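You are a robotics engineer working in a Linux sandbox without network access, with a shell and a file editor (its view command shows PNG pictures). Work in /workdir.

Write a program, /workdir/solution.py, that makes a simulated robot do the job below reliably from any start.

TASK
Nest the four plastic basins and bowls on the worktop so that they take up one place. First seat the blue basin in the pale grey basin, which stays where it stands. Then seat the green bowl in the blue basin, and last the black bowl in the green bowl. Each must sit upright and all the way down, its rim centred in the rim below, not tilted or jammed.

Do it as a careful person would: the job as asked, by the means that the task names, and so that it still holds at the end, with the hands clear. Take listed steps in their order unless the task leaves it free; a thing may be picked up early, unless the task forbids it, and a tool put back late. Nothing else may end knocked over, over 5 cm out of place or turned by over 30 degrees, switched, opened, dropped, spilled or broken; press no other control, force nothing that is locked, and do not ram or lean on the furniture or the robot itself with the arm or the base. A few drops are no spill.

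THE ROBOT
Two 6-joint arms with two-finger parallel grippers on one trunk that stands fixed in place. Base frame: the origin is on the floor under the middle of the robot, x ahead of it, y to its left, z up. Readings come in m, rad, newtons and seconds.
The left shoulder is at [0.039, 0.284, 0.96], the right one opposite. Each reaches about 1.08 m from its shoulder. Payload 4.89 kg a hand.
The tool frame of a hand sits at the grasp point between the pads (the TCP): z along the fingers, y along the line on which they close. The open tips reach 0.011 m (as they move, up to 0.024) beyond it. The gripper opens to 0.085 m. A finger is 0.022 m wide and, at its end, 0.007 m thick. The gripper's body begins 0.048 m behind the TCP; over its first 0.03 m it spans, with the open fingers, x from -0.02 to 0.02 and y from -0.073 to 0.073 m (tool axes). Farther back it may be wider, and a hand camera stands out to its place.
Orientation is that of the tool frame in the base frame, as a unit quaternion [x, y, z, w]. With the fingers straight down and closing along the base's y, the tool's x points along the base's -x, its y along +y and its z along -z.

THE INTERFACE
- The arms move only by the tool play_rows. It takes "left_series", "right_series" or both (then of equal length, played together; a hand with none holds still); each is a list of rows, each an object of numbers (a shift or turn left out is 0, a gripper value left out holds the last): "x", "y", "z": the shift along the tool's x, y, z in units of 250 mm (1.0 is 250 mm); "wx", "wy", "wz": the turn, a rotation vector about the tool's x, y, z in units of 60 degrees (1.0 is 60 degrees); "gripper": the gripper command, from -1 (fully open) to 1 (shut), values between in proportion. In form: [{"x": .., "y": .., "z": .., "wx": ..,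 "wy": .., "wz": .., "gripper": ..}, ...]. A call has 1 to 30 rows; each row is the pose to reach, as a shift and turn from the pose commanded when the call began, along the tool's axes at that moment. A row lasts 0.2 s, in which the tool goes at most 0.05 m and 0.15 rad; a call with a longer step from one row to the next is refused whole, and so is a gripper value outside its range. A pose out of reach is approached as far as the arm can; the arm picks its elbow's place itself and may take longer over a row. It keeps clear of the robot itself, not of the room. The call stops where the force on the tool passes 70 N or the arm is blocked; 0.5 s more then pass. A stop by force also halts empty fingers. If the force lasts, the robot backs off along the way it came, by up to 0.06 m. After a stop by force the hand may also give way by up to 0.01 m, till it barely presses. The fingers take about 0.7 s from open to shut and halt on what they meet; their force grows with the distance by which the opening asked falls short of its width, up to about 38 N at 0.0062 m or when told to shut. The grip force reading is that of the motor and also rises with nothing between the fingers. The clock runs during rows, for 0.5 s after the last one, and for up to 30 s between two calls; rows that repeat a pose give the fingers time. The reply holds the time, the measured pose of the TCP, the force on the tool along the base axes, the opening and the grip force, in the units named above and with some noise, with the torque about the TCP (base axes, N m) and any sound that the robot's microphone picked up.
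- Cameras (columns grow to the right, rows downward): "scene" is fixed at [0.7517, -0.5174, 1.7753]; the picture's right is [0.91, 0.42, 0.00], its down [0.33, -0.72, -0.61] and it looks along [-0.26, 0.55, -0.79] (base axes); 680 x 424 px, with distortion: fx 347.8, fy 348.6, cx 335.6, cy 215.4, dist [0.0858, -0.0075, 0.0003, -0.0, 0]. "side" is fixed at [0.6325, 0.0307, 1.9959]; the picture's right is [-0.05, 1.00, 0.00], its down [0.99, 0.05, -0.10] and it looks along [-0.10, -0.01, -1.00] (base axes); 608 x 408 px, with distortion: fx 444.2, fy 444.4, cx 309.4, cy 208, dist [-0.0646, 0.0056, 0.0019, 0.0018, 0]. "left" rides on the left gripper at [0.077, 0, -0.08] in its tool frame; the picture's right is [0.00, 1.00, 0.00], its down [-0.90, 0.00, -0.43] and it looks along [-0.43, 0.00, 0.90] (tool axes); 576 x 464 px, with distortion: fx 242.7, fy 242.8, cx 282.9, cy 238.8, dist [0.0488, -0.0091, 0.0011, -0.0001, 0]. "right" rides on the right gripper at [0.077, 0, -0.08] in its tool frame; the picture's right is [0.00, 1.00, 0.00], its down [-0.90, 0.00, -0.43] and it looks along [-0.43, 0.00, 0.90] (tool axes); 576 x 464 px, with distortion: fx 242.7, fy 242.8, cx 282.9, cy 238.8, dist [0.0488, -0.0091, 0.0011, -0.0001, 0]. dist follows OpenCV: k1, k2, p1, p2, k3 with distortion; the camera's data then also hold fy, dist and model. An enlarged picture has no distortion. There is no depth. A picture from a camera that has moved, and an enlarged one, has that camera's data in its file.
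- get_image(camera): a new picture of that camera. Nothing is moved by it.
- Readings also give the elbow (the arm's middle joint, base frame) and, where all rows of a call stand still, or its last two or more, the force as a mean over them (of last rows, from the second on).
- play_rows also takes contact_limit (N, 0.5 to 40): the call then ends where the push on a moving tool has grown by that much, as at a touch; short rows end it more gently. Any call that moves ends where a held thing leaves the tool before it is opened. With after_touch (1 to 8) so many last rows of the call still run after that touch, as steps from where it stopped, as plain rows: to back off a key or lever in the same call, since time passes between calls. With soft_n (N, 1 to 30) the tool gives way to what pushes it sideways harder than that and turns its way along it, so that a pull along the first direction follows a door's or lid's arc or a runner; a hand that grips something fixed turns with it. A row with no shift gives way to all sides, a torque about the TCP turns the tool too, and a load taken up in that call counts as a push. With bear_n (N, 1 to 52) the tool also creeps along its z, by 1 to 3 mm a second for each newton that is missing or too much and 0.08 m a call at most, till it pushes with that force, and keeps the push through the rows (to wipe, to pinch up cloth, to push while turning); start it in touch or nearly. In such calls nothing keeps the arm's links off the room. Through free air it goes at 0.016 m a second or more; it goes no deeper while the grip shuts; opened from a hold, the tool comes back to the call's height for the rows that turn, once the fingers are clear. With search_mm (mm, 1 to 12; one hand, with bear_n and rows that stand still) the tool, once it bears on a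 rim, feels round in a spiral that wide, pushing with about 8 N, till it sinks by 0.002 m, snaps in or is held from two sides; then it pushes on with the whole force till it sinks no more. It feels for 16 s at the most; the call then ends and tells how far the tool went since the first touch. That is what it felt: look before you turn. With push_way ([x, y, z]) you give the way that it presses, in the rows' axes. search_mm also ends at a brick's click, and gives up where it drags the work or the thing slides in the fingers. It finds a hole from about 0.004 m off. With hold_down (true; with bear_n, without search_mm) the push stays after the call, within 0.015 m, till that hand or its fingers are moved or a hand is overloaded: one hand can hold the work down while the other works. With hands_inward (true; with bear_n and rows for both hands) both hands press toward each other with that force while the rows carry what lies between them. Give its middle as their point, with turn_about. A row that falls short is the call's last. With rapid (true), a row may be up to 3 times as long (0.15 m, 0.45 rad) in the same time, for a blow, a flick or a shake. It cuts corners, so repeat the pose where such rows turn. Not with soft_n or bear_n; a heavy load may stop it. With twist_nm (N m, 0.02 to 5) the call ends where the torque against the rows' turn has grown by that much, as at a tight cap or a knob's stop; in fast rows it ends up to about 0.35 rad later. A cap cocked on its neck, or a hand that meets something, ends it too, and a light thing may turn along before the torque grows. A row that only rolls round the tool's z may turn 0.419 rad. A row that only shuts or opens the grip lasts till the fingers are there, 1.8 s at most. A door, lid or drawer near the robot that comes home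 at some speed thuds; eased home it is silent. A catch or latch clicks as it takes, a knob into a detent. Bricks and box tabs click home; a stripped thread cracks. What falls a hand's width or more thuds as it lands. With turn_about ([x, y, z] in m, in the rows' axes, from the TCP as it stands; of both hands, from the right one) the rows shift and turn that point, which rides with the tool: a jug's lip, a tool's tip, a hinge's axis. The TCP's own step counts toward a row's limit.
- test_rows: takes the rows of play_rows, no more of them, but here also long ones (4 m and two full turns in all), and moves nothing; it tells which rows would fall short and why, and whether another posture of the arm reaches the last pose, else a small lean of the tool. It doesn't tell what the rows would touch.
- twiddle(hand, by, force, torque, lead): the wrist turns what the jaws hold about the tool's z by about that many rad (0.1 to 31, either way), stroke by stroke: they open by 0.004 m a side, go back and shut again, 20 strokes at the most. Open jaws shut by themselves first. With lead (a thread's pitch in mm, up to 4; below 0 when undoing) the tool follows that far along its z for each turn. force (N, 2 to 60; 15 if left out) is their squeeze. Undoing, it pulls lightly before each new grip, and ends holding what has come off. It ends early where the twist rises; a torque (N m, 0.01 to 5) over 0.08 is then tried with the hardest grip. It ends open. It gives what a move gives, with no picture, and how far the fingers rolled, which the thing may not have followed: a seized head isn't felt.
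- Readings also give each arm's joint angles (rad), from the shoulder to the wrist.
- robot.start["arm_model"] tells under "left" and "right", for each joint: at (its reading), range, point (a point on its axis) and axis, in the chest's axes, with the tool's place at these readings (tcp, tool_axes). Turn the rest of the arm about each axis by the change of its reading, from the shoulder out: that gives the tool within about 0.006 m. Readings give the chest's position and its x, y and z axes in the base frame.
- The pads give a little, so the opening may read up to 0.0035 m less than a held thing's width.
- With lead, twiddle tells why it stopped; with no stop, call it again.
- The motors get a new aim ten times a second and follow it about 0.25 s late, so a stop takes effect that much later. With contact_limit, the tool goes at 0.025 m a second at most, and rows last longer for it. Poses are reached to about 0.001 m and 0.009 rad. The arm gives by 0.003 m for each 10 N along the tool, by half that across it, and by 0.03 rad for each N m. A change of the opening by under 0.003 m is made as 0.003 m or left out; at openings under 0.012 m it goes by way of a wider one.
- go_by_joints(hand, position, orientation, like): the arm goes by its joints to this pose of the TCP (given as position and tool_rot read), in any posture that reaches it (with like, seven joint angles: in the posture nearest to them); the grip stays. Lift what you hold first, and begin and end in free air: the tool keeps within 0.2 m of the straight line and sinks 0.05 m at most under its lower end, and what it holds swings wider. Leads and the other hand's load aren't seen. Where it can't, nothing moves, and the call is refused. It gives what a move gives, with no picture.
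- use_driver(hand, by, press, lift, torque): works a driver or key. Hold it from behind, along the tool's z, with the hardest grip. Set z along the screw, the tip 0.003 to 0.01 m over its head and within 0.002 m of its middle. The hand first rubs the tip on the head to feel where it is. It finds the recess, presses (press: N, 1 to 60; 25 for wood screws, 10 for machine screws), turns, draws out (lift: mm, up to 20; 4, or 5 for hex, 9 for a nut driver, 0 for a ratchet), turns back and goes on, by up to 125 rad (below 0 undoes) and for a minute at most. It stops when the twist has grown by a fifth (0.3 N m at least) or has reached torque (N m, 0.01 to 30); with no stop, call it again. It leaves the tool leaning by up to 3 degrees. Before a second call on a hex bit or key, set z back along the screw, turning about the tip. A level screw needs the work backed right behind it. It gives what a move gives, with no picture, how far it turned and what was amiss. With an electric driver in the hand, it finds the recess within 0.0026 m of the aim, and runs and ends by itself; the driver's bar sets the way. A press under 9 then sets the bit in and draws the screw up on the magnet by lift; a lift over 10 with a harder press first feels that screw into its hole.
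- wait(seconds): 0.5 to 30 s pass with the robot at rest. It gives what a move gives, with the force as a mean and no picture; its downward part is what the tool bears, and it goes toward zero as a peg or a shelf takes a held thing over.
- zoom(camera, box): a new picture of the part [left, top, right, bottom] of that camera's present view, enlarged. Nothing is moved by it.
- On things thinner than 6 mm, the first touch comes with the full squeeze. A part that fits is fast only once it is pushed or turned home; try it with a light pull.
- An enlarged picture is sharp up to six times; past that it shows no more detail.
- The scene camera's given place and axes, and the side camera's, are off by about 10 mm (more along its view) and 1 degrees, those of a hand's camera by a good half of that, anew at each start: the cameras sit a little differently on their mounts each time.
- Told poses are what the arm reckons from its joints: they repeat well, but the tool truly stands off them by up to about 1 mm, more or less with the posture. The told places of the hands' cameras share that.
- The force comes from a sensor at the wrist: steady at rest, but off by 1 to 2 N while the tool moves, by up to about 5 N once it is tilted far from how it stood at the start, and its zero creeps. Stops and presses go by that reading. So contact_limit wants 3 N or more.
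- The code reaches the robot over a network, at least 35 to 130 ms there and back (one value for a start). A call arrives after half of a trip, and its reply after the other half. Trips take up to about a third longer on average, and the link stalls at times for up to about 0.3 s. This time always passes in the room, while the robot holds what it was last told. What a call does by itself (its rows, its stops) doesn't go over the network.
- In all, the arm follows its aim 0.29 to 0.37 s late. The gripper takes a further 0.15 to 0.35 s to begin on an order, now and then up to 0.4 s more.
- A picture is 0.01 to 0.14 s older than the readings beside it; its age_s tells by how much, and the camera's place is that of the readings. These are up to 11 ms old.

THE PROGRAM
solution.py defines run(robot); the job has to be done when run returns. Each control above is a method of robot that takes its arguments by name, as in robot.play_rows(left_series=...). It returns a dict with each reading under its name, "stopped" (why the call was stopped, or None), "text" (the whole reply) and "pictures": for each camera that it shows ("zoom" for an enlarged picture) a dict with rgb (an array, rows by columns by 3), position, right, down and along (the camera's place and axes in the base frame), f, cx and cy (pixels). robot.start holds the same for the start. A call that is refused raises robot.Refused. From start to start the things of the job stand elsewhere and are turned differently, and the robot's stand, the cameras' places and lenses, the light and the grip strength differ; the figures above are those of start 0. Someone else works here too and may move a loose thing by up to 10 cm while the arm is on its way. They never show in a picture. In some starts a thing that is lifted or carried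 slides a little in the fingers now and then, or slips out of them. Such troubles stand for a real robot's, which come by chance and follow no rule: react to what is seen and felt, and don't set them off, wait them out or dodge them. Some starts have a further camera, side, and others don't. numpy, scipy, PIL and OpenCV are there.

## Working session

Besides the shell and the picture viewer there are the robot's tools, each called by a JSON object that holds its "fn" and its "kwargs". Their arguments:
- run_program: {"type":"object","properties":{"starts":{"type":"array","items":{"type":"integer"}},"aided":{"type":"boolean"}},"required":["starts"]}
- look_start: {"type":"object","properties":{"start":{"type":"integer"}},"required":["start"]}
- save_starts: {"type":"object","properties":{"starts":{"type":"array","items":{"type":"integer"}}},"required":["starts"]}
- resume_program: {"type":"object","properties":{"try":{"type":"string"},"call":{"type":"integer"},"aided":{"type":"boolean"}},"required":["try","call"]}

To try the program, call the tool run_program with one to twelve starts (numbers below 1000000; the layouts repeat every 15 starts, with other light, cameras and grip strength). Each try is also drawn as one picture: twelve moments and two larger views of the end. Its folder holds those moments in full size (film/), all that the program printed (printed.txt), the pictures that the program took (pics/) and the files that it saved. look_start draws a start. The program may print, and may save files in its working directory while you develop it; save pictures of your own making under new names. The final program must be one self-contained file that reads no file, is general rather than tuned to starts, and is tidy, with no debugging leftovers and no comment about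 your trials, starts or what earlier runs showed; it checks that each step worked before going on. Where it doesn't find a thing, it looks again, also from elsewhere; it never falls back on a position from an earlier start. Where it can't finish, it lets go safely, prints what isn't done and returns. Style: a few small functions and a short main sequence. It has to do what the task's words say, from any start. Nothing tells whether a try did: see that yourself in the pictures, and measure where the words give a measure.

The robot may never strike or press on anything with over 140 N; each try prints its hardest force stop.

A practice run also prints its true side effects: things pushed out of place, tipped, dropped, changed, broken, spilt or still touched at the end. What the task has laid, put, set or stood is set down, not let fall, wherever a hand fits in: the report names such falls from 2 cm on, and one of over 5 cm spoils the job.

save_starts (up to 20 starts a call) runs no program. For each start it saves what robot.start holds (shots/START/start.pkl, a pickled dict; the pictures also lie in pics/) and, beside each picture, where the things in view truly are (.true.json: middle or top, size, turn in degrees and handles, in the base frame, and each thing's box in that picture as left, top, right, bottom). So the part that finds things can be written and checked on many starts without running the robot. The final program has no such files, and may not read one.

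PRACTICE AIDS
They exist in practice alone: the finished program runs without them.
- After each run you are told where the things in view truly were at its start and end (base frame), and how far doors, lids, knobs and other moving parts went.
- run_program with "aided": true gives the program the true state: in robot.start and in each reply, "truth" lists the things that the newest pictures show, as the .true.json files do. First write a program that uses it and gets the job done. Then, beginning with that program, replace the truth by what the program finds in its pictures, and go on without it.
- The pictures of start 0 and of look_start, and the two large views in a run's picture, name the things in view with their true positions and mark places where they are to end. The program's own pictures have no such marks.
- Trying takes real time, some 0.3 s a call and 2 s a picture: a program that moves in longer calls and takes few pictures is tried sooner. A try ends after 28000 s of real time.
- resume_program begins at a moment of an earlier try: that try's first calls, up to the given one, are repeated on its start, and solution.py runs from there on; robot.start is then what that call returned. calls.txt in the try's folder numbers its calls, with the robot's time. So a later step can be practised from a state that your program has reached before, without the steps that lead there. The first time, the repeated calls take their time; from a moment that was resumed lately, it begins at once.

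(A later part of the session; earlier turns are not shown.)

```bash
cd /workdir/dev; ls; wc -l part1.py part2.py part3.py debug.py; cat part1.py
```

```text
black_mask.png
blue_mask.png
data.py
debug.py
exp3.py
explore1.py
explore2.py
green_mask.png
h_eval.py
h_held.py
h_lip.py
m.png
m0.png
m1.png
part1.py
part1_v8.py
part2.py
part2_v8.py
part3.py
part3_v8.py
prof.py
show.py
summ.py
t_cal.py
t_coarse.py
t_col.py
t_joint.py
t_turn.py
  274 part1.py
  146 part2.py
  314 part3.py
   62 debug.py
  796 total
"""Nest four plastic bowls: blue in grey, green in blue, black in green.

Each bowl is found by fitting its rim circle to the pictures, pinched by its wall, measured
again in the fingers, levelled over the rim below, lowered till it touches, and checked.
"""
from collections import namedtuple

import cv2
import numpy as np
from scipy.optimize import least_squares
from scipy.spatial.transform import Rotation

# Rim radius, height, lean of the wall at the rim (rad), depth of the pinch, and how far
# the rim stands above the rim below when the bowl is all the way down (m).
Shape = namedtuple("Shape", "radius height lean pinch seat")
SHAPES = {
    "grey": Shape(0.0935, 0.0845, 0.30, 0.0125, 0.0),
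    "blue": Shape(0.0935, 0.0845, 0.30, 0.0125, 0.010),
    "green": Shape(0.0685, 0.0585, 0.10, 0.010, -0.020),
    "black": Shape(0.0645, 0.0745, 0.32, 0.012, 0.019),
}
ORDER = list(SHAPES)

# A bowl's pose is the centre of its rim and the direction in which it opens.
Bowl = namedtuple("Bowl", "name centre axis")
# Points of a rim (from its centre), where their edges were seen, and the edges' normals.
Edges = namedtuple("Edges", "spokes pixels normals outline")
Fit = namedtuple("Fit", "bowl edges share")

UP = np.array([0.0, 0.0, 1.0])
DOWNWARD = Rotation.from_quat([0, 1, 0, 0])
USUAL_WORKTOP = 0.9      # where the search begins; the hand's camera then measures it
LIP = 0.0015             # half the thickness of a wall and of its rounded rim
PINCHED = 0.975          # a pinched wall lies at this share of the rim's radius
FINGERTIP = 0.024        # how far the nearly shut fingers reach beyond the TCP
REACH = 0.89             # from an arm's base to the centre of a bowl that it can handle
CELL = 0.004
GRID = np.stack(np.meshgrid(np.arange(0.36, 1.1, CELL), np.arange(-0.9, 0.9, CELL)), axis=-1)
RIM_POINTS = 120


# ---------------------------------------------------------------- geometry

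def unit(vector):
    return vector / np.linalg.norm(vector, axis=-1, keepdims=True)


def apart(a, b):
    """Distance seen from above."""
    return float(np.hypot(a[0] - b[0], a[1] - b[1]))


def turn_between(a, b):
    return Rotation.align_vectors([b], [a])[0]


def tilt(bowl):
    return float(np.degrees(np.arccos(np.clip(bowl.axis[2], -1, 1))))


def alike(a, b):
    return np.linalg.norm(a.centre - b.centre) < 0.008 and np.linalg.norm(a.axis - b.axis) < 0.09


def spokes(bowl, count=RIM_POINTS):
    """Vectors from the rim's centre to points all round the rim."""
    angle = np.arange(count) * 2 * np.pi / count
    flat = np.c_[np.cos(angle), np.sin(angle), np.zeros(count)]
    return turn_between(UP, bowl.axis).apply(flat) * SHAPES[bowl.name].radius


def bowl_outline(bowl):
    """Points whose hull holds the bowl."""
    shape, rim = SHAPES[bowl.name], spokes(bowl, 36)
    foot = rim * (1 - np.tan(shape.lean) * shape.height / shape.radius) - bowl.axis * shape.height
    return bowl.centre + np.r_[rim, foot]


def gripper_outline(gap):
    """Sets of points, in the tool frame, whose hulls hold the pads, the links and the palm."""
    tip = np.array([0, gap / 2, 0.024 - 0.013 * (gap / 0.085) ** 2])
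    pad = tip + [[0.011, y, z] for y in (0, 0.008) for z in (0, -0.04)]
    link = np.r_[tip + [[0.015, 0, -0.036], [0.015, 0.022, -0.042]], [[0.014, 0.06, -0.055], [0.02, 0.01, -0.055]]]
    palm = np.array([[0.03, 0.04, -0.05], [0.03, -0.04, -0.05], [0.04, 0.04, -0.07], [0.04, -0.04, -0.07]])
    return [np.r_[part, part * [-1, 1, 1]] * [1, side, 1] for part in (pad, link, palm) for side in (-1, 1)]


# ---------------------------------------------------------------- seeing

def above(value, level, softness):
    return np.clip(0.5 + (value - level) / (2 * softness), 0, 1)


def likeness(rgb, name):
    """How much colours look like a bowl's, from 0 to 1."""
    red, green, blue = np.moveaxis(np.log(rgb + 6), -1, 0)
    bright = rgb.max(axis=-1)
    if name == "blue":
        glare = above(rgb[..., 2], 245, 8) * above(blue - red, 0.2, 0.08)
        return np.maximum(glare, above(blue - red, 0.33, 0.15) * above(blue - green, 0.08, 0.08))
    if name == "green":
        glare = above(rgb[..., 1], 243, 8) * above(green - red, 0.05, 0.04)
        return np.maximum(glare, above(green - red, 0.08, 0.08) * above(green - blue, 0.04, 0.06))
    if name == "grey":
        return above(-abs(blue - red - 0.1), -0.3, 0.1) * above(blue - green, -0.15, 0.06) * above(bright, 70, 20)
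    dark = above(-bright, -45, 25)
    sheen = above(-np.ptp(rgb, axis=-1), -24, 10) * above(-bright, -150, 50)
    return (dark + np.maximum(dark, sheen)) / 2 * above(rgb[..., 0] + 3 - 0.9 * rgb[..., 1], 0, 4)


class View:
    """A picture, its camera corrected for a mounting error, and the parts that are hidden."""

    def __init__(self, picture, error=np.zeros(6)):
        self.picture, self.error = picture, error
        self.rgb = cv2.GaussianBlur(picture["rgb"].astype(np.float32), (0, 0), 0.7)
        self.eye = np.asarray(picture["position"])
        self.axes = np.array([picture["right"], picture["down"], picture["along"]])
        self.clear = np.zeros(self.rgb.shape[:2], np.uint8)
        self.clear[4:-4, 4:-4] = 1

    def project(self, points, error=None):
        error = self.error if error is None else error
        seen = (points - self.eye) @ self.axes.T @ Rotation.from_rotvec(error[3:]).as_matrix() + error[:3]
        flat = seen[..., :2] / np.maximum(seen[..., 2:], 0.005)
        flat *= 2 / np.maximum(2, np.linalg.norm(flat, axis=-1, keepdims=True))
        x, y, camera = flat[..., 0], flat[..., 1], self.picture
        k1, k2, p1, p2, k3 = camera.get("dist", np.zeros(5))
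        r2 = x * x + y * y
        radial = 1 + r2 * (k1 + r2 * (k2 + r2 * k3))
        u = x * radial + 2 * p1 * x * y + p2 * (r2 + 2 * x * x)
        v = y * radial + 2 * p2 * x * y + p1 * (r2 + 2 * y * y)
        return np.stack([camera["cx"] + camera["f"] * u, camera["cy"] + camera.get("fy", camera["f"]) * v], -1)

    def hide(self, points, margin=6):
        hull = cv2.convexHull(self.project(points).round().astype(np.int32))
        cv2.fillConvexPoly(self.clear, hull, 0)
        cv2.polylines(self.clear, [hull], True, 0, 2 * margin)

    def colours(self, pixels):
        return cv2.remap(self.rgb, pixels.astype(np.float32), None, cv2.INTER_LINEAR, borderMode=cv2.BORDER_REPLICATE)

    def shows(self, pixels):
        return cv2.remap(self.clear, pixels.astype(np.float32), None, cv2.INTER_NEAREST) > 0

    def from_above(self, name, height):
        """Likeness and visibility of every cell of the grid, laid level at a height."""
        pixels = self.project(np.dstack([GRID, np.full(GRID.shape[:2], height)]))
        return likeness(self.colours(pixels), name), self.shows(pixels)


def rim_votes(view, name, height):
    """For every cell, the share of a level rim round it at which the bowl's colour ends."""
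    like, shown = view.from_above(name, height)
    shown = cv2.erode(shown.astype(np.uint8), np.ones((3, 3)))
    radius = SHAPES[name].radius / CELL
    offsets = np.mgrid[-30:31, -30:31].astype(np.float32)
    distance = np.hypot(*offsets) + 1e-6
    ring = np.exp(-0.5 * ((distance - radius) / 1.5) ** 2) / (2 * np.pi * radius * distance)
    return -sum(cv2.filter2D(slope * shown, -1, offset * ring, borderType=cv2.BORDER_CONSTANT)
                for slope, offset in zip(np.gradient(like), offsets))


def peaks(votes, count, least):
    """The places with the most votes, best first."""
    votes, places = votes.copy(), []
    while len(places) < count and votes.max() > least:
        places.append(GRID[np.unravel_index(votes.argmax(), votes.shape)])
        votes[np.linalg.norm(GRID - places[-1], axis=-1) < 0.04] = 0
    return places


def rim_edges(view, bowl, reach):
    """Edges within `reach` pixels of the rim, and at how many points the rim is the bowl's outline.

    On the outline the bowl's colour ends. On the near side, where the outer wall shows
    beyond the rim, only the shading changes; that is trusted once the rim is close.
    """
    rim = spokes(bowl)
    pixels = view.project(bowl.centre + rim)
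    normals = unit(np.roll(pixels, 1, 0) - np.roll(pixels, -1, 0))[:, ::-1] * [1, -1]
    normals *= np.sign(np.sum(normals * (pixels - pixels.mean(0))))
    lean = SHAPES[bowl.name].lean - 0.01
    outward = unit(rim) * np.cos(lean) - bowl.axis * np.sin(lean)
    wall_shows = np.sum(outward * unit(view.eye - bowl.centre - rim), 1)
    shown = view.shows(pixels[None])[0]
    outline, near_side = shown & (wall_shows < 0), shown & (wall_shows > 0.06) & (reach <= 6)

    steps = np.arange(-reach - 3, reach + 3.1, 0.5)
    lip = outline * LIP * view.picture["f"] / np.maximum((bowl.centre + rim - view.eye) @ view.axes[2], 0.03)
    lines = pixels[:, None] + (lip[:, None] + steps)[..., None] * normals[:, None]
    colours = view.colours(lines)
    like, change = likeness(colours, bowl.name), np.gradient(colours, axis=1)
    own = unit(np.sum(colours * like[..., None], axis=(0, 1)) + 1e-6)
    slope = np.linalg.norm(change - 0.8 * outline[:, None, None] * (change @ own)[..., None] * own, axis=-1)
    inside, beyond = (like[:, :-12] + like[:, 2:-10]) / 2, (like[:, 10:-2] + like[:, 12:]) / 2
    gate = np.where(outline[:, None], inside - beyond, np.where(bowl.name == "black", inside, inside * beyond))
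    score = slope[:, 6:-6] * gate * (gate > 0.2) * view.shows(lines)[:, 6:-6]
    found = (outline & (score.max(1) > 0.3)) | (near_side & (score.max(1) > 1.0))
    near = score.argmax(1)[:, None] + 6 + np.arange(-3, 4)
    weight = np.take_along_axis(slope, near, 1) ** 3 + 1e-9
    pixels = pixels + normals * (np.sum(weight * steps[near], 1) / weight.sum(1))[:, None]
    return Edges(rim[found], pixels[found], normals[found], outline[found]), int(outline.sum())


def misfit(view, edges, points, error=None):
    return np.sum((view.project(points, error) - edges.pixels) * edges.normals, 1)


def staying(guess, height_slack=0.02, tilt_slack=0.2):
    """What is known of a resting bowl: about its height and its tilt."""
    return lambda bowl: np.r_[(bowl.centre[2] - guess.centre[2]) / height_slack, (bowl.axis - guess.axis) / tilt_slack]


def fit_rim(view, bowl, prior=None, reaches=(14, 10, 6, 3, 3), least_share=0.65):
    """Move a guessed rim onto the edges. None if too little of its outline is found."""
    prior = prior or staying(bowl)
    for reach in reaches:
        edges, sought = rim_edges(view, bowl, reach)
        if edges.outline.sum() < RIM_POINTS // 8:
            return None
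        hinges = unit(spokes(bowl, 4)[:2])

        def moved(change):
            turn = Rotation.from_rotvec(change[3:] @ hinges)
            return Bowl(bowl.name, bowl.centre + change[:3], turn.apply(bowl.axis)), turn.apply(edges.spokes)

        def residuals(change):
            trial, rim = moved(change)
            off = misfit(view, edges, trial.centre + rim) * np.where(edges.outline, 1, 0.4)
            return np.r_[off / (1 + (off / (0.2 * reach)) ** 2) ** 0.35, prior(trial)]

        bowl, rim = moved(least_squares(residuals, np.zeros(5), x_scale=[1, 1, 1, 10, 10], max_nfev=12).x)
    good = edges.outline & (abs(misfit(view, edges, bowl.centre + rim)) < 1.2)
    if good.sum() < max(RIM_POINTS // 6, least_share * sought):
        return None
    return Fit(bowl, Edges(rim[good], *(part[good] for part in edges[1:])), good.sum() / sought)


def best(fits):
    """The best supported fit. Two tilts of a rim give the same ellipse; the smaller is preferred."""
    return max(filter(None, fits), default=None,
               key=lambda fit: len(fit.edges.spokes) * fit.share * fit.bowl.axis[2] ** 3)


def find_rim(view, name, near, heights, **slack):
    """The best supported rim of this bowl near a place, starting out level at one of the heights."""
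    nearby = np.linalg.norm(GRID - near[:2], axis=-1) < 0.2
    guesses = [Bowl(name, np.r_[place, height], UP)
               for height in heights for place in peaks(rim_votes(view, name, height) * nearby, 2, 0.12)]
    fits = [fit_rim(view, guess, staying(guess, **slack)) for guess in guesses]
    return best(fit for fit in fits if fit and tilt(fit.bowl) < 45
                and min(heights) - 0.03 < fit.bowl.centre[2] < max(heights) + 0.05)


def rough_places(views, name, height):
    """Where several cameras, each a few centimetres off, agree on seeing a bowl."""
    votes = sum(cv2.dilate(np.maximum(rim_votes(view, name, height), 0) ** 2, np.ones((7, 7))) for view in views)
    return [np.r_[place, height] for place in peaks(cv2.GaussianBlur(votes, (0, 0), 2), 3, 0.03)]


def solve_mount(sightings, height=None):
    """A camera's mounting error from several views of one level rim; also that rim and the misfit."""
    def centre(unknown):
        return np.r_[unknown[6:8], height or unknown[8]]

    def residuals(unknown):
        offs = [misfit(view, fit.edges, centre(unknown) + fit.edges.spokes * [1, 1, 0], unknown[:6])
                for view, fit in sightings]
        return np.concatenate(offs + [unknown[:3] / 0.01, unknown[3:6] / 0.02])

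    bowl = sightings[-1][1].bowl
    solved = least_squares(residuals, np.r_[np.zeros(6), bowl.centre], loss="soft_l1", f_scale=0.5, x_scale=0.001)
    return solved.x[:6], Bowl(bowl.name, centre(solved.x), UP), float(np.sqrt(np.mean(solved.fun ** 2)))
```

```bash
cd /workdir/dev; cat part2.py
```

```text
# ---------------------------------------------------------------- one arm

class Setback(Exception):
    """A step did not work as planned."""


class Arm:
    def __init__(self, robot, name, readings):
        self.robot, self.name, self.readings = robot, name, readings
        self.side = 1 if name == "left" else -1
        self.base = np.array(robot.start["arm_model"][name]["point"][0][:2])
        self.mount_error = None
        self.held = None         # the bowl in the fingers, in the tool frame

    @property
    def position(self):
        return np.array(self.readings[self.name + "_position"])

    @property
    def rotation(self):
        return Rotation.from_quat(self.readings[self.name + "_tool_rot"])

    @property
    def gap(self):
        return self.readings[self.name + "_finger_gap"]

    def play(self, rows, **options):
        reply = self.robot.play_rows(**{self.name + "_series": rows}, **options)
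        self.readings.update(reply)
        return reply["stopped"]

    def rows_to(self, poses):
        back, here = self.rotation.inv(), self.position
        steps = [np.r_[back.apply(position - here) / 0.25, (back * rotation).as_rotvec() / (np.pi / 3)]
                 for position, rotation in poses]
        return [dict(zip(("x", "y", "z", "wx", "wy", "wz"), map(float, step))) for step in steps]

    def follow(self, points, rotation, stride=0.04, **options):
        """Go through the points while turning, easing in and out. Returns why it stopped, if it did."""
        points, start = np.vstack([self.position, points]), self.rotation
        way = np.r_[0, np.cumsum(np.linalg.norm(np.diff(points, axis=0), axis=1) + 1e-9)]
        turn = (start.inv() * rotation).as_rotvec()
        count = int(np.pi / 2 * max(way[-1] / stride, np.linalg.norm(turn) / 0.13)) + 1
        shares = np.r_[(1 - np.cos(np.pi * np.arange(1, count + 1) / count)) / 2, 1]
        poses = [(np.array([np.interp(share * way[-1], way, column) for column in points.T]),
                  start * Rotation.from_rotvec(share * turn)) for share in shares]
        for first in range(0, len(poses), 30):
            stopped = self.play(self.rows_to(poses[first:first + 30]), **options)
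            if stopped:
                return stopped
        return None

    def move(self, points, rotation=None, **options):
        stopped = self.follow(points, self.rotation if rotation is None else rotation, **options)
        if stopped or np.linalg.norm(self.position - np.atleast_2d(points)[-1]) > 0.012:
            raise Setback(f"the {self.name} arm did not arrive: {stopped or 'it fell short'}")

    def travel(self, position, rotation, height):
        """Go to a pose without crossing below a height."""
        ends = (self.position, position)
        self.move([np.r_[end[:2], max(end[2], height)] for end in ends] + [position], rotation)

    def grip(self, gap):
        self.play([{"gripper": 1 - 2 * gap / 0.085}])

    def view(self, picture=None):
        picture = picture or self.robot.get_image(camera=self.name)["pictures"][self.name]
        view = View(picture, np.zeros(6) if self.mount_error is None else self.mount_error)
        for part in gripper_outline(self.gap):
            view.hide(self.position + self.rotation.apply(part), 16 if self.mount_error is None else 6)
        return view

    def bearing(self, place):
        """The direction from a place to the arm's base, as an angle."""
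        return np.arctan2(*(self.base - place[:2])[::-1])

    def facing(self, bearing, lean, axis=UP):
        """The tool's rotation along a leaning wall on that side of a bowl, and the way to that side."""
        outward = turn_between(UP, axis).apply([np.cos(bearing), np.sin(bearing), 0])
        along = -np.cos(lean) * axis - np.sin(lean) * outward
        across = self.side * (np.cos(lean) * outward - np.sin(lean) * axis)
        return Rotation.from_matrix(np.c_[np.cross(across, along), across, along]), outward

    def pinch_pose(self, bowl, bearing, depth=0.0):
        shape = SHAPES[bowl.name]
        rotation, outward = self.facing(bearing, shape.lean, bowl.axis)
        rim = bowl.centre + outward * shape.radius * PINCHED
        return rim + rotation.apply([0, 0, depth - FINGERTIP]), rotation

    def to_tool(self, bowl):
        back = self.rotation.inv()
        return Bowl(bowl.name, back.apply(bowl.centre - self.position), back.apply(bowl.axis))

    def to_base(self, bowl):
        return Bowl(bowl.name, self.position + self.rotation.apply(bowl.centre), self.rotation.apply(bowl.axis))

    def reach_to(self, place):
        return apart(self.base, place)

    def park(self):
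        place = np.array([0.38, 0.5 * self.side, 1.25])
        if np.linalg.norm(self.position - place) > 0.02:
            self.travel(place, DOWNWARD, 1.1)

    def check_hold(self):
        if not 0.0012 < self.gap < 0.009:
            raise Setback(f"the {self.held.name} bowl is not in the {self.name} hand")

    def measure_held(self):
        """Measure how the bowl lies in the fingers. Returns the view with that bowl hidden, and whether it showed."""
        self.check_hold()
        view, (name, centre, axis) = self.view(), self.held
        back, here = self.rotation.inv().as_matrix(), self.position

        def pinched(bowl):
            """The wall passes between the pads, and the bowl lies about as it did."""
            middle, opening = back @ (bowl.centre - here), back @ bowl.axis
            rim = middle + unit(middle @ opening * opening - middle) * SHAPES[name].radius * PINCHED
            return np.r_[rim[1] / 0.001, (middle - centre) / 0.01, (opening - axis) / 0.05]

        def fit_from(swing, reaches):
            guess = self.to_base(Bowl(name, swing.apply(centre), swing.apply(axis)))
            return fit_rim(view, guess, pinched, reaches, least_share=0.5)

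        fit = fit_from(Rotation.identity(), (10, 6, 6, 3, 3))
        if not fit or fit.share < 0.85:
            swings = Rotation.from_rotvec(0.15 * np.r_[np.zeros((1, 3)), np.eye(3), -np.eye(3)])
            fit = best([fit] + [fit_from(swing, (24, 14, 10, 6, 6, 3, 3)) for swing in swings])
        if fit:
            self.held = self.to_tool(fit.bowl)
        view.hide(bowl_outline(self.to_base(self.held)))
        return view, bool(fit)

    def holding_at(self, centre, rotation=None):
        """The tool's pose that holds the bowl upright with the centre of its rim at a point."""
        rotation = self.rotation if rotation is None else rotation
        rotation = turn_between(rotation.apply(self.held.axis), UP) * rotation
        return centre - rotation.apply(self.held.centre), rotation

    def let_go(self, widen=0.02):
        """Open the fingers and draw them out along the wall, slightly away from it."""
        self.held = None
        self.grip(min(self.gap + widen, 0.085))
        self.move(self.position + self.rotation.apply([0, 0.006 * self.side, -0.06]), stride=0.015)
```

```bash
cd /workdir/dev; cat part3.py; cat debug.py
```

```text
# ---------------------------------------------------------------- the job

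class Job:
    def __init__(self, robot):
        self.robot = robot
        readings = dict(robot.start)
        self.arms = [Arm(robot, name, readings) for name in ("left", "right")]
        self.worktop = USUAL_WORKTOP
        self.known = {}          # each bowl as last seen
        self.stands = []         # places on the worktop where a bowl has been seen standing
        self.level = 1           # which bowl of ORDER is to be seated next
        self.disturbed = False   # the stack has to be checked again before anything goes into it
        self.tries = dict.fromkeys(ORDER, 0)
        views = self.all_views(robot.start["pictures"])
        for name in ORDER:
            for place in rough_places(views, name, self.worktop + SHAPES[name].height)[:1]:
                self.known[name] = Bowl(name, place, UP)

    @property
    def outer(self):
        """The bowl whose rim is the stack's outline."""
        return self.known[ORDER[min(self.level - 1, 1)]]

    @property
    def stacker(self):
        return min(self.arms, key=lambda arm: arm.reach_to(self.outer.centre))

    def all_views(self, pictures):
        hands = {arm.name: arm for arm in self.arms}
        return [hands[camera].view(picture) if camera in hands else View(picture)
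                for camera, picture in pictures.items()]

    def arm_for(self, place):
        """The stacking arm if it reaches the place, else the nearer one; the other is parked."""
        nearer = min(self.arms, key=lambda arm: arm.reach_to(place))
        chosen = self.stacker if "grey" in self.known and self.stacker.reach_to(place) < REACH - 0.03 else nearer
        for arm in self.arms:
            if arm is not chosen:
                arm.park()
        return chosen

    # Looking

    def look(self, arm, place, swing=0.0, lean=0.25, out=0.08, up=0.12):
        """A view of a rim's place from above the side that faces the arm."""
        rotation, outward = arm.facing(arm.bearing(place) + swing, lean)
        arm.travel(place + outward * out + UP * up, rotation, self.worktop + 0.16)
        if abs(arm.gap - 0.03) > 0.005:
            arm.grip(0.03)
        return arm.view()

    def calibrate(self, arm, bowl):
        """Find how the hand's camera is mounted, and the worktop's height, from views of a level bowl."""
        sightings = []
        for pose in 2 * [(0, 0.3, 0.1, 0.2), (-0.8, 0.1, 0.02, 0.14), (0, 0.5, 0.15, 0.1), (0.8, 0.2, 0.05, 0.12)]:
            view = self.look(arm, bowl.centre, *pose)
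            fit = find_rim(view, bowl.name, bowl.centre, [bowl.centre[2]])
            if fit:
                bowl = fit.bowl
                sightings = sightings[-3:] + [(view, fit)]
            if len(sightings) == 4:
                error, solved, residual = solve_mount(sightings)
                standing = self.worktop + SHAPES[bowl.name].height
                if residual < 0.5:
                    if all(other.mount_error is None for other in self.arms):
                        self.worktop += solved.centre[2] - standing
                    elif abs(solved.centre[2] - standing) < 0.008:
                        error, solved, _ = solve_mount(sightings, standing)
                    arm.mount_error = error
                    return solved
        raise Setback(f"the views of the {arm.name} hand's camera do not agree")

    def places_to_look(self, name):
        """Where the bowl was last, then wherever the cameras suggest as the hands stand elsewhere."""
        height = self.worktop + SHAPES[name].height
        if name in self.known:
            yield self.known[name].centre
        for sideways in (0.5, 0.2):
            for arm in self.arms:
                arm.travel(np.array([0.55, sideways * arm.side, 1.3]), DOWNWARD, self.worktop + 0.2)
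            pictures = {camera: self.robot.get_image(camera=camera)["pictures"][camera]
                        for camera in self.robot.start["pictures"]}
            for place in rough_places(self.all_views(pictures), name, height):
                if min(arm.reach_to(place) for arm in self.arms) < REACH + 0.05:
                    yield place

    def sight(self, view, name, place):
        """The bowl as a view shows it at or near a place, at any height that it may have come to."""
        standing = self.worktop + SHAPES[name].height
        fit = find_rim(view, name, place, [place[2]])
        if not fit or fit.share < 0.85:
            fit = best([fit, find_rim(view, name, place, standing + np.array([0, 0.025, 0.05]))])
        return fit and fit.bowl

    def follow_stack(self, view):
        """Take the stack's place from a view in which its outer rim shows. Returns whether it did."""
        outer, slack = self.outer, dict(height_slack=0.0002, tilt_slack=0.002)
        fit = (fit_rim(view, outer, staying(outer, **slack))
               or find_rim(view, outer.name, outer.centre, [outer.centre[2]], **slack))
        for name in ORDER[:self.level] if fit else []:
            bowl = self.known[name]
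            self.known[name] = bowl._replace(centre=bowl.centre + (fit.bowl.centre - outer.centre) * [1, 1, 0])
        return bool(fit)

    def locate(self, name):
        """Measure a bowl from close by with the hand that would take it. A tilt must show from two sides."""
        for place in self.places_to_look(name):
            earlier = None
            for swing in (0.0, -0.6, 0.6, 0.0):
                arm = self.arm_for(place)
                view = self.look(arm, place, swing)
                bowl = self.sight(view, name, place)
                if bowl and arm.mount_error is None:
                    place = self.calibrate(arm, bowl).centre
                elif bowl and apart(bowl.centre, place) > 0.04:
                    place = bowl.centre
                elif bowl and (tilt(bowl) < 3.5 or earlier and alike(bowl, earlier)):
                    return self.note(bowl, view)
                elif swing and not (bowl or earlier):
                    break
                earlier = bowl or earlier
        raise Missing(f"the {name} bowl is nowhere to be seen standing within reach")

    def note(self, bowl, view):
        self.known[bowl.name] = bowl
        if self.level > 1 and apart(bowl.centre, self.outer.centre) < 0.2:
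            self.follow_stack(view)
        if abs(bowl.centre[2] - SHAPES[bowl.name].height - self.worktop) < 0.005:
            self.stands.append(bowl.centre[:2])
        return bowl

    def in_stack(self, bowl):
        raised = bowl.centre[2] - SHAPES[bowl.name].height - self.worktop > 0.005
        return raised and apart(bowl.centre, self.outer.centre) < 0.13

    def is_seated(self, bowl):
        """Upright, all the way down and centred. A basin hides its twin, but fits it only when centred."""
        below = self.known[ORDER[self.level - 1]]
        high = bowl.centre[2] - below.centre[2] - SHAPES[bowl.name].seat
        off = 0 if self.level == 1 else apart(bowl.centre, below.centre)
        leeway = 1 if self.tries[bowl.name] < 3 else 1.6
        return max(tilt(bowl) / 4, abs(high) / 0.007, off / 0.006) < leeway

    # Handling

    def others(self, name):
        return [bowl for bowl in self.known.values() if bowl.name != name]

    def pinch_side(self, arm, bowl):
        """Where to pinch: facing the arm, away from other bowls, and where a tilted rim is high."""
        def cost(swing):
            position, _ = arm.pinch_pose(bowl, arm.bearing(bowl.centre) + swing)
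            room = min(abs(apart(position, other.centre) - SHAPES[other.name].radius)
                       for other in self.others(bowl.name))
            return 0.008 * swing ** 2 - min(room, 0.05) - position[2]
        return arm.bearing(bowl.centre) + min(np.linspace(-1.2, 1.2, 13), key=cost)

    def pick(self, arm, bowl, deeper):
        """Pinch the bowl's wall, having seen it again from just above, and raise it a little."""
        cramped = self.in_stack(bowl)
        bearing, depth = self.pinch_side(arm, bowl), SHAPES[bowl.name].pinch + (-0.002 if cramped else deeper)
        position, rotation = arm.pinch_pose(bowl, bearing, depth - 0.06)
        arm.travel(position, rotation, bowl.centre[2] + 0.06)
        fit = fit_rim(arm.view(), bowl, staying(bowl, 0.001, 0.01), least_share=0.5)
        if not fit or apart(fit.bowl.centre, bowl.centre) > 0.01:
            raise Setback(f"the {bowl.name} bowl is no longer where it was")
        if cramped:
            arm.grip(0.013)
        arm.move(*arm.pinch_pose(fit.bowl, bearing, depth), stride=0.02, contact_limit=6)
        arm.held = arm.to_tool(fit.bowl)
        arm.grip(0)
        arm.check_hold()
        arm.move(arm.position + UP * 0.03, stride=0.015)
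        arm.measure_held()

    def clear_height(self, name, place):
        """The lowest height for a carried bowl's rim at a place."""
        shape, foot = SHAPES[name], self.worktop + 0.035
        for other in self.others(name):
            room = apart(place, other.centre) - SHAPES[other.name].radius - shape.radius - 0.03
            foot = max(foot, bowl_outline(other)[:, 2].max() + 0.025 - 0.8 * max(room, 0))
        return foot + shape.height

    def carry(self, arm, place, swing=0.0):
        """Carry the held bowl, upright and clear of the others, till it is over a place."""
        bowl = arm.to_base(arm.held)
        rims = np.array([np.r_[point, self.clear_height(bowl.name, point)]
                         for point in np.linspace(bowl.centre[:2], place[:2], 20)])
        facing, _ = arm.facing(arm.bearing(place) + swing, SHAPES[bowl.name].lean)
        end, rotation = arm.holding_at(rims[-1], facing)
        arm.move(rims + np.linspace(arm.position - bowl.centre, end - rims[-1], 20), rotation, stride=0.03)

    def lower(self, arm, centre, beyond):
        """Lower the held bowl till it touches, or till its rim is that much beyond its place."""
        arm.follow(*arm.holding_at(centre - UP * beyond), stride=0.005, contact_limit=3)
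        arm.check_hold()
        bowl = self.known[arm.held.name] = arm.to_base(arm.held)
        if not -0.008 < bowl.centre[2] - centre[2] < 0.012:
            raise Setback(f"the {bowl.name} bowl did not come to rest where it should")

    def seat_place(self, rise=0.0):
        """Where the rim of the bowl whose turn it is belongs, or a point above that."""
        return self.known[ORDER[self.level - 1]].centre + UP * (SHAPES[ORDER[self.level]].seat + rise)

    def enter_stack(self, arm):
        """Centre the held bowl over the rim below, looking at both, and bring it down to just above its seat."""
        for swing in (0.0, 0.0, 0.4, 0.4, -0.4):
            self.carry(arm, self.seat_place(), swing)
            view, measured = arm.measure_held()
            stack_seen, bowl = self.follow_stack(view), arm.to_base(arm.held)
            if measured and stack_seen and apart(bowl.centre, self.seat_place()) < 0.015:
                arm.move(*arm.holding_at(np.r_[self.seat_place()[:2], bowl.centre[2]]), stride=0.02)
                if not arm.follow(*arm.holding_at(self.seat_place(0.02)), stride=0.02, contact_limit=5):
                    return
        raise Setback(f"the {arm.held.name} bowl could not be brought into the stack")

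    def turn_till_lowest(self, arm):
        """A basin sinks right into its twin only at turns 30 degrees apart: feel for such a turn."""
        start, over = arm.rotation, self.seat_place(0.016)
        angles, heights = np.radians(np.arange(-12.5, 15, 5)), []
        for angle in angles:
            arm.move(*arm.holding_at(over, Rotation.from_rotvec(angle * UP) * start))
            arm.follow(*arm.holding_at(self.seat_place()), stride=0.004, contact_limit=3)
            arm.check_hold()
            heights.append(arm.to_base(arm.held).centre[2])
            arm.move(*arm.holding_at(over))
        lowest = np.angle(-np.sum(heights * np.exp(12j * angles))) / 12
        _log("probe", ((np.array(heights) - self.seat_place()[2]) * 1000).round(1).tolist(), np.degrees(lowest).round(1))
        arm.move(*arm.holding_at(over, Rotation.from_rotvec(lowest * UP) * start))

    def seat(self, arm):
        self.disturbed = True
        self.enter_stack(arm)
        self.follow_stack(arm.measure_held()[0])
        if self.level == 1:
            self.turn_till_lowest(arm)
        else:
            arm.move(*arm.holding_at(self.seat_place(0.01)), stride=0.01, contact_limit=5)
        self.lower(arm, self.seat_place(), 0)
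        arm.let_go(0.02 if self.level == 1 else 0.004)      # inside the basin there is little room to open
        self.tries[ORDER[self.level]] += 1

    def free_place(self, arm, name):
        """A place where a bowl has stood, now free, that this arm and the stacking arm both reach."""
        def cost(place):
            room = min(apart(place, other.centre) - SHAPES[other.name].radius for other in self.others(name))
            reach = max(arm.reach_to(place), self.stacker.reach_to(place))
            return reach + 10 * max(0, SHAPES[name].radius + 0.04 - room)
        return min(self.stands, key=cost)

    def set_down(self, arm):
        name = arm.held.name
        centre = np.r_[self.free_place(arm, name), self.worktop + SHAPES[name].height]
        self.carry(arm, centre)
        arm.measure_held()
        self.lower(arm, centre, 0.01)
        arm.let_go()

    def advance(self):
        """Look at the bowl whose turn it is and do the one thing that brings it on."""
        if "grey" not in self.known or (self.level == 1 and self.stacker.mount_error is None):
            self.locate("grey")
        bowl = self.locate(ORDER[self.level])
        if self.in_stack(bowl) and self.is_seated(bowl):
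            print(f"The {bowl.name} bowl is seated.")
            self.level, self.disturbed = self.level + 1, False
        elif self.disturbed and not self.in_stack(bowl):
            if self.level == 1:
                self.locate("grey")
            self.level, self.disturbed = max(1, self.level - 1), False
        else:
            arm = self.arm_for(bowl.centre)
            straight_in = arm is self.stacker and not self.in_stack(bowl)
            self.pick(arm, bowl, deeper=0 if straight_in else 0.006)
            self.seat(arm) if straight_in else self.set_down(arm)

    def recover(self):
        """After a setback, put down what is still held and get the fingers clear."""
        for arm in self.arms:
            if arm.held:
                self.known[arm.held.name] = arm.to_base(arm.held)
                try:
                    arm.check_hold()
                    self.set_down(arm)
                except Setback:
                    if arm.held and arm.gap > 0.0012:
                        arm.follow(arm.position - UP * 0.2, arm.rotation, contact_limit=4)
            if arm.held or arm.position[2] < self.worktop + 0.14:
                arm.let_go()


class Missing(Exception):
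    """A bowl cannot be found."""


def run(robot):
    job = Job(robot)
    try:
        for _ in range(20):
            try:
                job.advance()
            except Setback as setback:
                print("Trying again:", setback)
                job.recover()
            if job.level == len(ORDER):
                break
    except (Missing, Setback, robot.Refused) as trouble:
        print("Stopping:", trouble)
    for arm in job.arms:
        arm.park()
    for name, below in zip(ORDER[job.level:], ORDER[job.level - 1:]):
        print(f"Not done: the {name} bowl is not seated in the {below} one.")


# ---- development logging
import pickle as _pk, time as _time
_L=open('log.txt','w'); _S={'truth':None,'t':0,'n':0,'views':[]}
def _log(*a): print('%6.1f'%_S['t'],*a,file=_L,flush=True)
def _b(b): return b and '%s %s tilt %.1f'%(b.name,(b.centre*1000).round(1).tolist(),tilt(b))
def _tr(name=None):
    T=_S['truth']
    if not T: return ''
    if isinstance(T,dict): T=T.get('things',T)
    return ' | '+'; '.join('%s %s t%s'%({.086:'basin',.06:'green',.076:'black'}.get(t['size'][2]),[round(x*1000) for x in t['centre']],t['tilt']) for t in T if 'centre' in t and ('bowl' in t['name'] or 'basin' in t['name']) and (name is None or abs(t['size'][2]-SHAPES[name].height)<0.004))
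def _wrap(cls,m,post):
    f=getattr(cls,m)
    def g(self,*a,**k):
        try: r=f(self,*a,**k)
        except Exception as e:
            _log('!!',m,repr(e)[:200]); raise
        post(self,r,*a,**k); return r
    setattr(cls,m,g)
def _play(s,r,rows,**k):
    R=s.readings; _S['t']=R['time_s']
    snd=[l for l in R['text'].split('\n') if 'sound' in l or 'heard' in l or 'thud' in l]
    if r or snd or len(rows)==1: _log('   play',s.name,len(rows),(s.position*1000).round(1).tolist(),'gap',s.gap,'F',R[s.name+'_ft_force'],(r or '')[:110],snd)
    if VERBOSE and s.name=='left' and s.position[2]<1.075 and s.position[1]>0.22 and not (s.held and s.held.name=='blue'):
        T=s.robot.r.get_image(camera='left').get('truth') or []
        if isinstance(T,dict): T=T.get('things',T)
        _log('      T',(s.position*1000).round(1).tolist(),'g%.1f'%(s.gap*1000),R['left_ft_force'],'; '.join('%s %s y%d t%.1f'%({.086:'B',.06:'G',.076:'K'}.get(t['size'][2]),[round(x*1000) for x in t['centre']],t['yaw'],57.3*(t['foot_top_z'][1]-t['foot_top_z'][0]-t['size'][2])/t['size'][0]) for t in T if 'centre' in t and ('bowl' in t['name'] or 'basin' in t['name']) and t['centre'][1]>0.22))
VERBOSE=False
_wrap(Arm,'play',_play)
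def _mh(s,r):
    b=s.to_base(s.held); rim=s.held.centre+spokes(s.held,360); p=rim[np.hypot(rim[:,0],rim[:,1]).argmin()]
    _log(' held',r[1],_b(b),'mid',((b.centre-b.axis*(SHAPES[b.name].height/2-.0007))*1000).round(1).tolist(),'depth %.1f y %.1f'%((FINGERTIP-p[2])*1000,p[1]*1000),_tr(b.name))
_wrap(Arm,'measure_held',_mh)
_wrap(Job,'locate',lambda s,r,n:_log('located',_b(r),'| outer',_b(s.outer),_tr()))
_wrap(Job,'calibrate',lambda s,r,a,b:_log('calibrated',a.name,(a.mount_error*1000).round(1).tolist(),_b(r),'top %.4f'%s.worktop))
_wrap(Job,'follow_stack',lambda s,r,v:_log(' stack',r,_b(s.outer),_tr('blue')))
_wrap(Job,'is_seated',lambda s,r,b,*a:_log('SEATED?',r,b.name,'tilt %.1f high %.1f off %.1f'%(tilt(b),1000*(b.centre[2]-s.known[ORDER[ORDER.index(b.name)-1]].centre[2]-SHAPES[b.name].seat),1000*apart(b.centre,s.known[ORDER[ORDER.index(b.name)-1]].centre))))
for _m in ('pick','seat','set_down','recover','carry'): _wrap(Job,_m,lambda s,r,*a,_m=_m,**k:_log(_m,'done'))
_fr=fit_rim
def fit_rim(view,guess,*a,**k):
    r=_fr(view,guess,*a,**k)
    if not any(v is view for v in _S['views']): _S['views'].append(view); view.fits=[]; view.t=_S['t']
    view.fits.append((tuple(guess),None,r and (tuple(r.bowl),r.edges.pixels,r.share),np.packbits(view.clear)))
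    return r
_av=Arm.view
def _view(s,picture=None):
    v=_av(s,picture); v.meta=dict(hand=s.name,pos=s.position,quat=s.rotation.as_quat(),gap=s.gap,held=s.held and tuple(s.held),truth=_S['truth']); return v
Arm.view=_view
_run=run
class _R:
    def __init__(s,r): s.r=r; s.start=r.start; s.Refused=r.Refused
    def __getattr__(s,n): return getattr(s.r,n)
    def get_image(s,**k):
        r=s.r.get_image(**k); _S['truth']=r.get('truth'); return r
def run(robot):
    t=_time.process_time()
    globals()['print']=lambda *a,**k: __import__('builtins').print(*a,**k) if k else (_log('>>',*a),__import__('builtins').print(' '.join(map(str,a))[:110]))
    try: _run(_R(robot))
    finally:
        _log('end cpu %.1f'%(_time.process_time()-t))
        _pk.dump([(v.t,v.picture,v.error,v.fits,v.meta) for v in _S['views']],open('views.pkl','wb'))
```

```bash
cd /workdir/dev; cat summ.py; ls /workdir; ls /workdir/tries 2>/dev/null | tail -15; python3 summ.py 012 | cut -c1-220 | head -150
```

```text
import sys,glob,re
for d in sorted(glob.glob('../runs/%s*'%sys.argv[1])):
    L=open(d+'/log.txt').read().split('\n')
    print('==',d.split('/')[-1],L[-2].strip())
    for l in L:
        if re.search(r'probe|SEATED|Trying|Stopping|held False|stack False|Not done|thud|leaves|left the',l): print('  ',l[:150].strip())
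    T=[l for l in L if '  T ' in l and ' G ' in l]
    G=[l for l in T if ' K ' not in l]
    for l in G[-1:]+T[-1:]: print('   T',re.sub(r' y-?\d+','',l[l.index('] B')+2:] if '] B' in l else l))
__pycache__
dev
pics
runs
shots
solution.py
start0
== 012_start100 211.7 end cpu 3.4
   47.1  stack False grey [652.3, 276.8, 985.1] tilt 0.1
   73.3 probe [8.3, 9.6, 8.6, 4.8, 3.3, 4.9] 7.6
   81.5 SEATED? True blue tilt 0.5 high -0.8 off 1.0
   115.1 SEATED? True green tilt 2.6 high 0.9 off 0.3
   207.1 SEATED? True black tilt 1.2 high -0.7 off 1.2
== 012_start102 231.3 end cpu 4.8
   46.8  stack False grey [622.3, 315.3, 982.5] tilt 0.1
   72.5 probe [4.5, 5.0, 6.7, 8.9, 8.5, 6.5] -10.5
   82.8 SEATED? True blue tilt 0.2 high -1.6 off 1.2
   116.3 SEATED? True green tilt 1.3 high 1.4 off 1.2
   156.5    play right 24 [567.8, -341.8, 1013.8] gap 0.0 F [0.3, -0.5, -1.3] stopped in row 12 (right hand): the held thing left the tool; the commande
   156.5 !! carry Setback('the right arm did not arrive: stopped in row 12 (right hand): the held thing left the tool; the commanded pose is now the mea
   156.5 !! set_down Setback('the right arm did not arrive: stopped in row 12 (right hand): the held thing left the tool; the commanded pose is now the
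   156.5 >> Trying again: the right arm did not arrive: stopped in row 12 (right hand): the held thing left the tool; the commanded pose is now the meas
   226.2 SEATED? True black tilt 0.5 high -0.6 off 2.0
== 012_start104 272.0 end cpu 4.6
   50.2  stack False grey [729.3, 414.1, 986.8] tilt 0.1
   78.0 probe [6.3, 9.1, 8.9, 7.4, 3.1, 2.8] 10.6
   88.0 SEATED? True blue tilt 0.4 high -1.6 off 0.3
   118.9 >> Trying again: the green bowl is no longer where it was
   190.1 SEATED? True green tilt 0.9 high 0.8 off 0.7
   266.4 SEATED? True black tilt 1.0 high -0.1 off 0.6
== 012_start105 284.8 end cpu 5.9
   47.6  stack False grey [601.7, 390.0, 984.1] tilt 0.1
   74.0 probe [2.3, 5.9, 8.1, 8.2, 6.3, 2.6] -14.7
   84.8 SEATED? True blue tilt 0.4 high -0.9 off 1.3
   121.4 SEATED? True green tilt 1.3 high 1.1 off 0.2
   150.7 >> Trying again: the black bowl is no longer where it was
   171.2    play right 14 [569.9, -262.1, 1015.9] gap 0.0 F [0.1, 0.6, -1.7] stopped in row 7 (right hand): the held thing left the tool; the commanded
   171.2 !! carry Setback('the right arm did not arrive: stopped in row 7 (right hand): the held thing left the tool; the commanded pose is now the meas
   171.2 !! set_down Setback('the right arm did not arrive: stopped in row 7 (right hand): the held thing left the tool; the commanded pose is now the m
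   171.2 >> Trying again: the right arm did not arrive: stopped in row 7 (right hand): the held thing left the tool; the commanded pose is now the measu
   192.7    play right 12 [561.8, -189.2, 1014.3] gap 0.0 F [-0.1, 0.4, -1.5] stopped in row 8 (right hand): the held thing left the tool; the commanded
   192.7 !! carry Setback('the right arm did not arrive: stopped in row 8 (right hand): the held thing left the tool; the commanded pose is now the meas
   192.7 !! set_down Setback('the right arm did not arrive: stopped in row 8 (right hand): the held thing left the tool; the commanded pose is now the m
   192.7 >> Trying again: the right arm did not arrive: stopped in row 8 (right hand): the held thing left the tool; the commanded pose is now the measu
   279.6 SEATED? True black tilt 0.6 high -0.9 off 0.7
== 012_start108 253.5 end cpu 4.8
   37.1    play left 5 [626.0, 67.8, 1025.1] gap 0.0 F [0.2, -0.4, -0.2] stopped in row 5 (left hand): the held thing left the tool; the commanded pose
   37.1 !! pick Setback('the left arm did not arrive: stopped in row 5 (left hand): the held thing left the tool; the commanded pose is now the measure
   37.1 >> Trying again: the left arm did not arrive: stopped in row 5 (left hand): the held thing left the tool; the commanded pose is now the measure
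   52.3    play left 5 [626.4, 70.2, 1025.0] gap 0.0 F [0.6, -0.2, -0.7] stopped in row 5 (left hand): the held thing left the tool; the commanded pose
   52.3 !! pick Setback('the left arm did not arrive: stopped in row 5 (left hand): the held thing left the tool; the commanded pose is now the measure
   52.3 >> Trying again: the left arm did not arrive: stopped in row 5 (left hand): the held thing left the tool; the commanded pose is now the measure
   77.5  stack False grey [693.0, 313.6, 984.8] tilt 0.3
   103.4 probe [7.7, 8.8, 8.2, 5.2, 4.1, 5.5] 7.6
   112.9 SEATED? True blue tilt 0.3 high -1.6 off 3.4
   177.3 SEATED? True green tilt 0.7 high 1.2 off 0.8
   200.8    play right 29 [650.1, -74.7, 1016.3] gap 0.0 F [0.2, -0.9, 0.7] stopped in row 23 (right hand): the held thing left the tool; the commanded
   200.8 !! carry Setback('the right arm did not arrive: stopped in row 23 (right hand): the held thing left the tool; the commanded pose is now the mea
   200.8 !! set_down Setback('the right arm did not arrive: stopped in row 23 (right hand): the held thing left the tool; the commanded pose is now the
   200.8 >> Trying again: the right arm did not arrive: stopped in row 23 (right hand): the held thing left the tool; the commanded pose is now the meas
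   248.7 SEATED? True black tilt 1.4 high -0.6 off 1.3
== 012_start109 223.8 end cpu 4.0
   47.1  stack False grey [709.0, 380.5, 985.2] tilt 0.1
   72.8 probe [9.0, 6.9, 3.7, 4.5, 6.9, 9.1] -0.2
   82.4 SEATED? True blue tilt 0.3 high -1.3 off 1.7
   147.8 SEATED? True green tilt 0.3 high 1.3 off 0.5
   218.5 SEATED? True black tilt 0.9 high -0.8 off 0.7
== 012_start112 259.0 end cpu 3.6
   46.1  stack False grey [635.8, 309.4, 986.5] tilt 0.2
   71.3 probe [6.0, 2.8, 3.9, 7.4, 8.7, 8.8] -5.9
   81.2 SEATED? True blue tilt 0.3 high -0.7 off 2.5
   114.6 >> Trying again: the green bowl is not in the right hand
   183.7 SEATED? True green tilt 2.5 high 1.4 off 0.2
   254.5 SEATED? True black tilt 1.1 high -1.1 off 1.6
== 012_start114 239.8 end cpu 3.9
   46.5  stack False grey [682.4, 372.2, 986.8] tilt 0.1
   71.8 probe [9.1, 8.0, 5.3, 2.5, 4.0, 7.5] 3.2
   80.4 SEATED? True blue tilt 0.3 high -1.1 off 2.8
   164.3 SEATED? True green tilt 1.9 high 0.7 off 0.5
   234.9 SEATED? True black tilt 1.4 high -0.1 off 2.2
== 012_start38 237.3 end cpu 4.5
   46.6  stack False grey [667.3, 304.9, 985.6] tilt 0.5
   71.5 probe [6.9, 5.9, 5.7, 8.1, 10.3, 10.9] -5.4
   81.5 SEATED? True blue tilt 0.4 high -1.4 off 1.3
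   97.3    play left 29 [600.4, -20.8, 1007.8] gap 0.0 F [0.6, -0.8, 0.7] stopped in row 11 (left hand): the held thing left the tool; the commanded po
   97.3 !! carry Setback('the left arm did not arrive: stopped in row 11 (left hand): the held thing left the tool; the commanded pose is now the measu
   97.3 !! seat Setback('the left arm did not arrive: stopped in row 11 (left hand): the held thing left the tool; the commanded pose is now the measur
   97.3 >> Trying again: the left arm did not arrive: stopped in row 11 (left hand): the held thing left the tool; the commanded pose is now the measur
   110.4 SEATED? True blue tilt 0.4 high -1.1 off 1.8
   143.6 SEATED? True green tilt 2.5 high 1.6 off 1.8
   232.8 SEATED? True black tilt 2.1 high -1.4 off 1.2
== 012_start52 247.1 end cpu 4.7
   47.3  stack False grey [635.7, 309.1, 985.0] tilt 0.3
   73.4 probe [4.9, 3.5, 3.8, 6.6, 8.2, 7.5] -6.4
   83.4 SEATED? True blue tilt 0.8 high -1.0 off 2.2
   160.8  held False green [638.1, 308.4, 994.6] tilt 0.4 mid [638.0, 308.2, 966.0] depth 10.4 y 1.8
   170.7 SEATED? True green tilt 0.9 high 0.5 off 0.9
   242.2 SEATED? True black tilt 1.0 high -0.7 off 1.5
```

```bash
cd /workdir/runs; ls | tail -14; ls 012_start108; ls 012_start108/film; cat 012_start108/printed.txt
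```

```text
011_start38
011_start41
011_start49
011_start51
012_start100
012_start102
012_start104
012_start105
012_start108
012_start109
012_start112
012_start114
012_start38
012_start52
calls.txt
film
film.png
log.txt
pics
printed.txt
solution.py
views.pkl
00_0s.png
01_21s.png
02_41s.png
03_52s.png
04_72s.png
05_89s.png
06_106s.png
07_129s.png
08_162s.png
09_182s.png
10_218s.png
11_253s.png
Trying again: the left arm did not arrive: stopped in row 5 (left hand): the held thing left the tool; the com
Trying again: the left arm did not arrive: stopped in row 5 (left hand): the held thing left the tool; the com
The blue bowl is seated.
The green bowl is seated.
Trying again: the right arm did not arrive: stopped in row 23 (right hand): the held thing left the tool; the 
The black bowl is seated.
```

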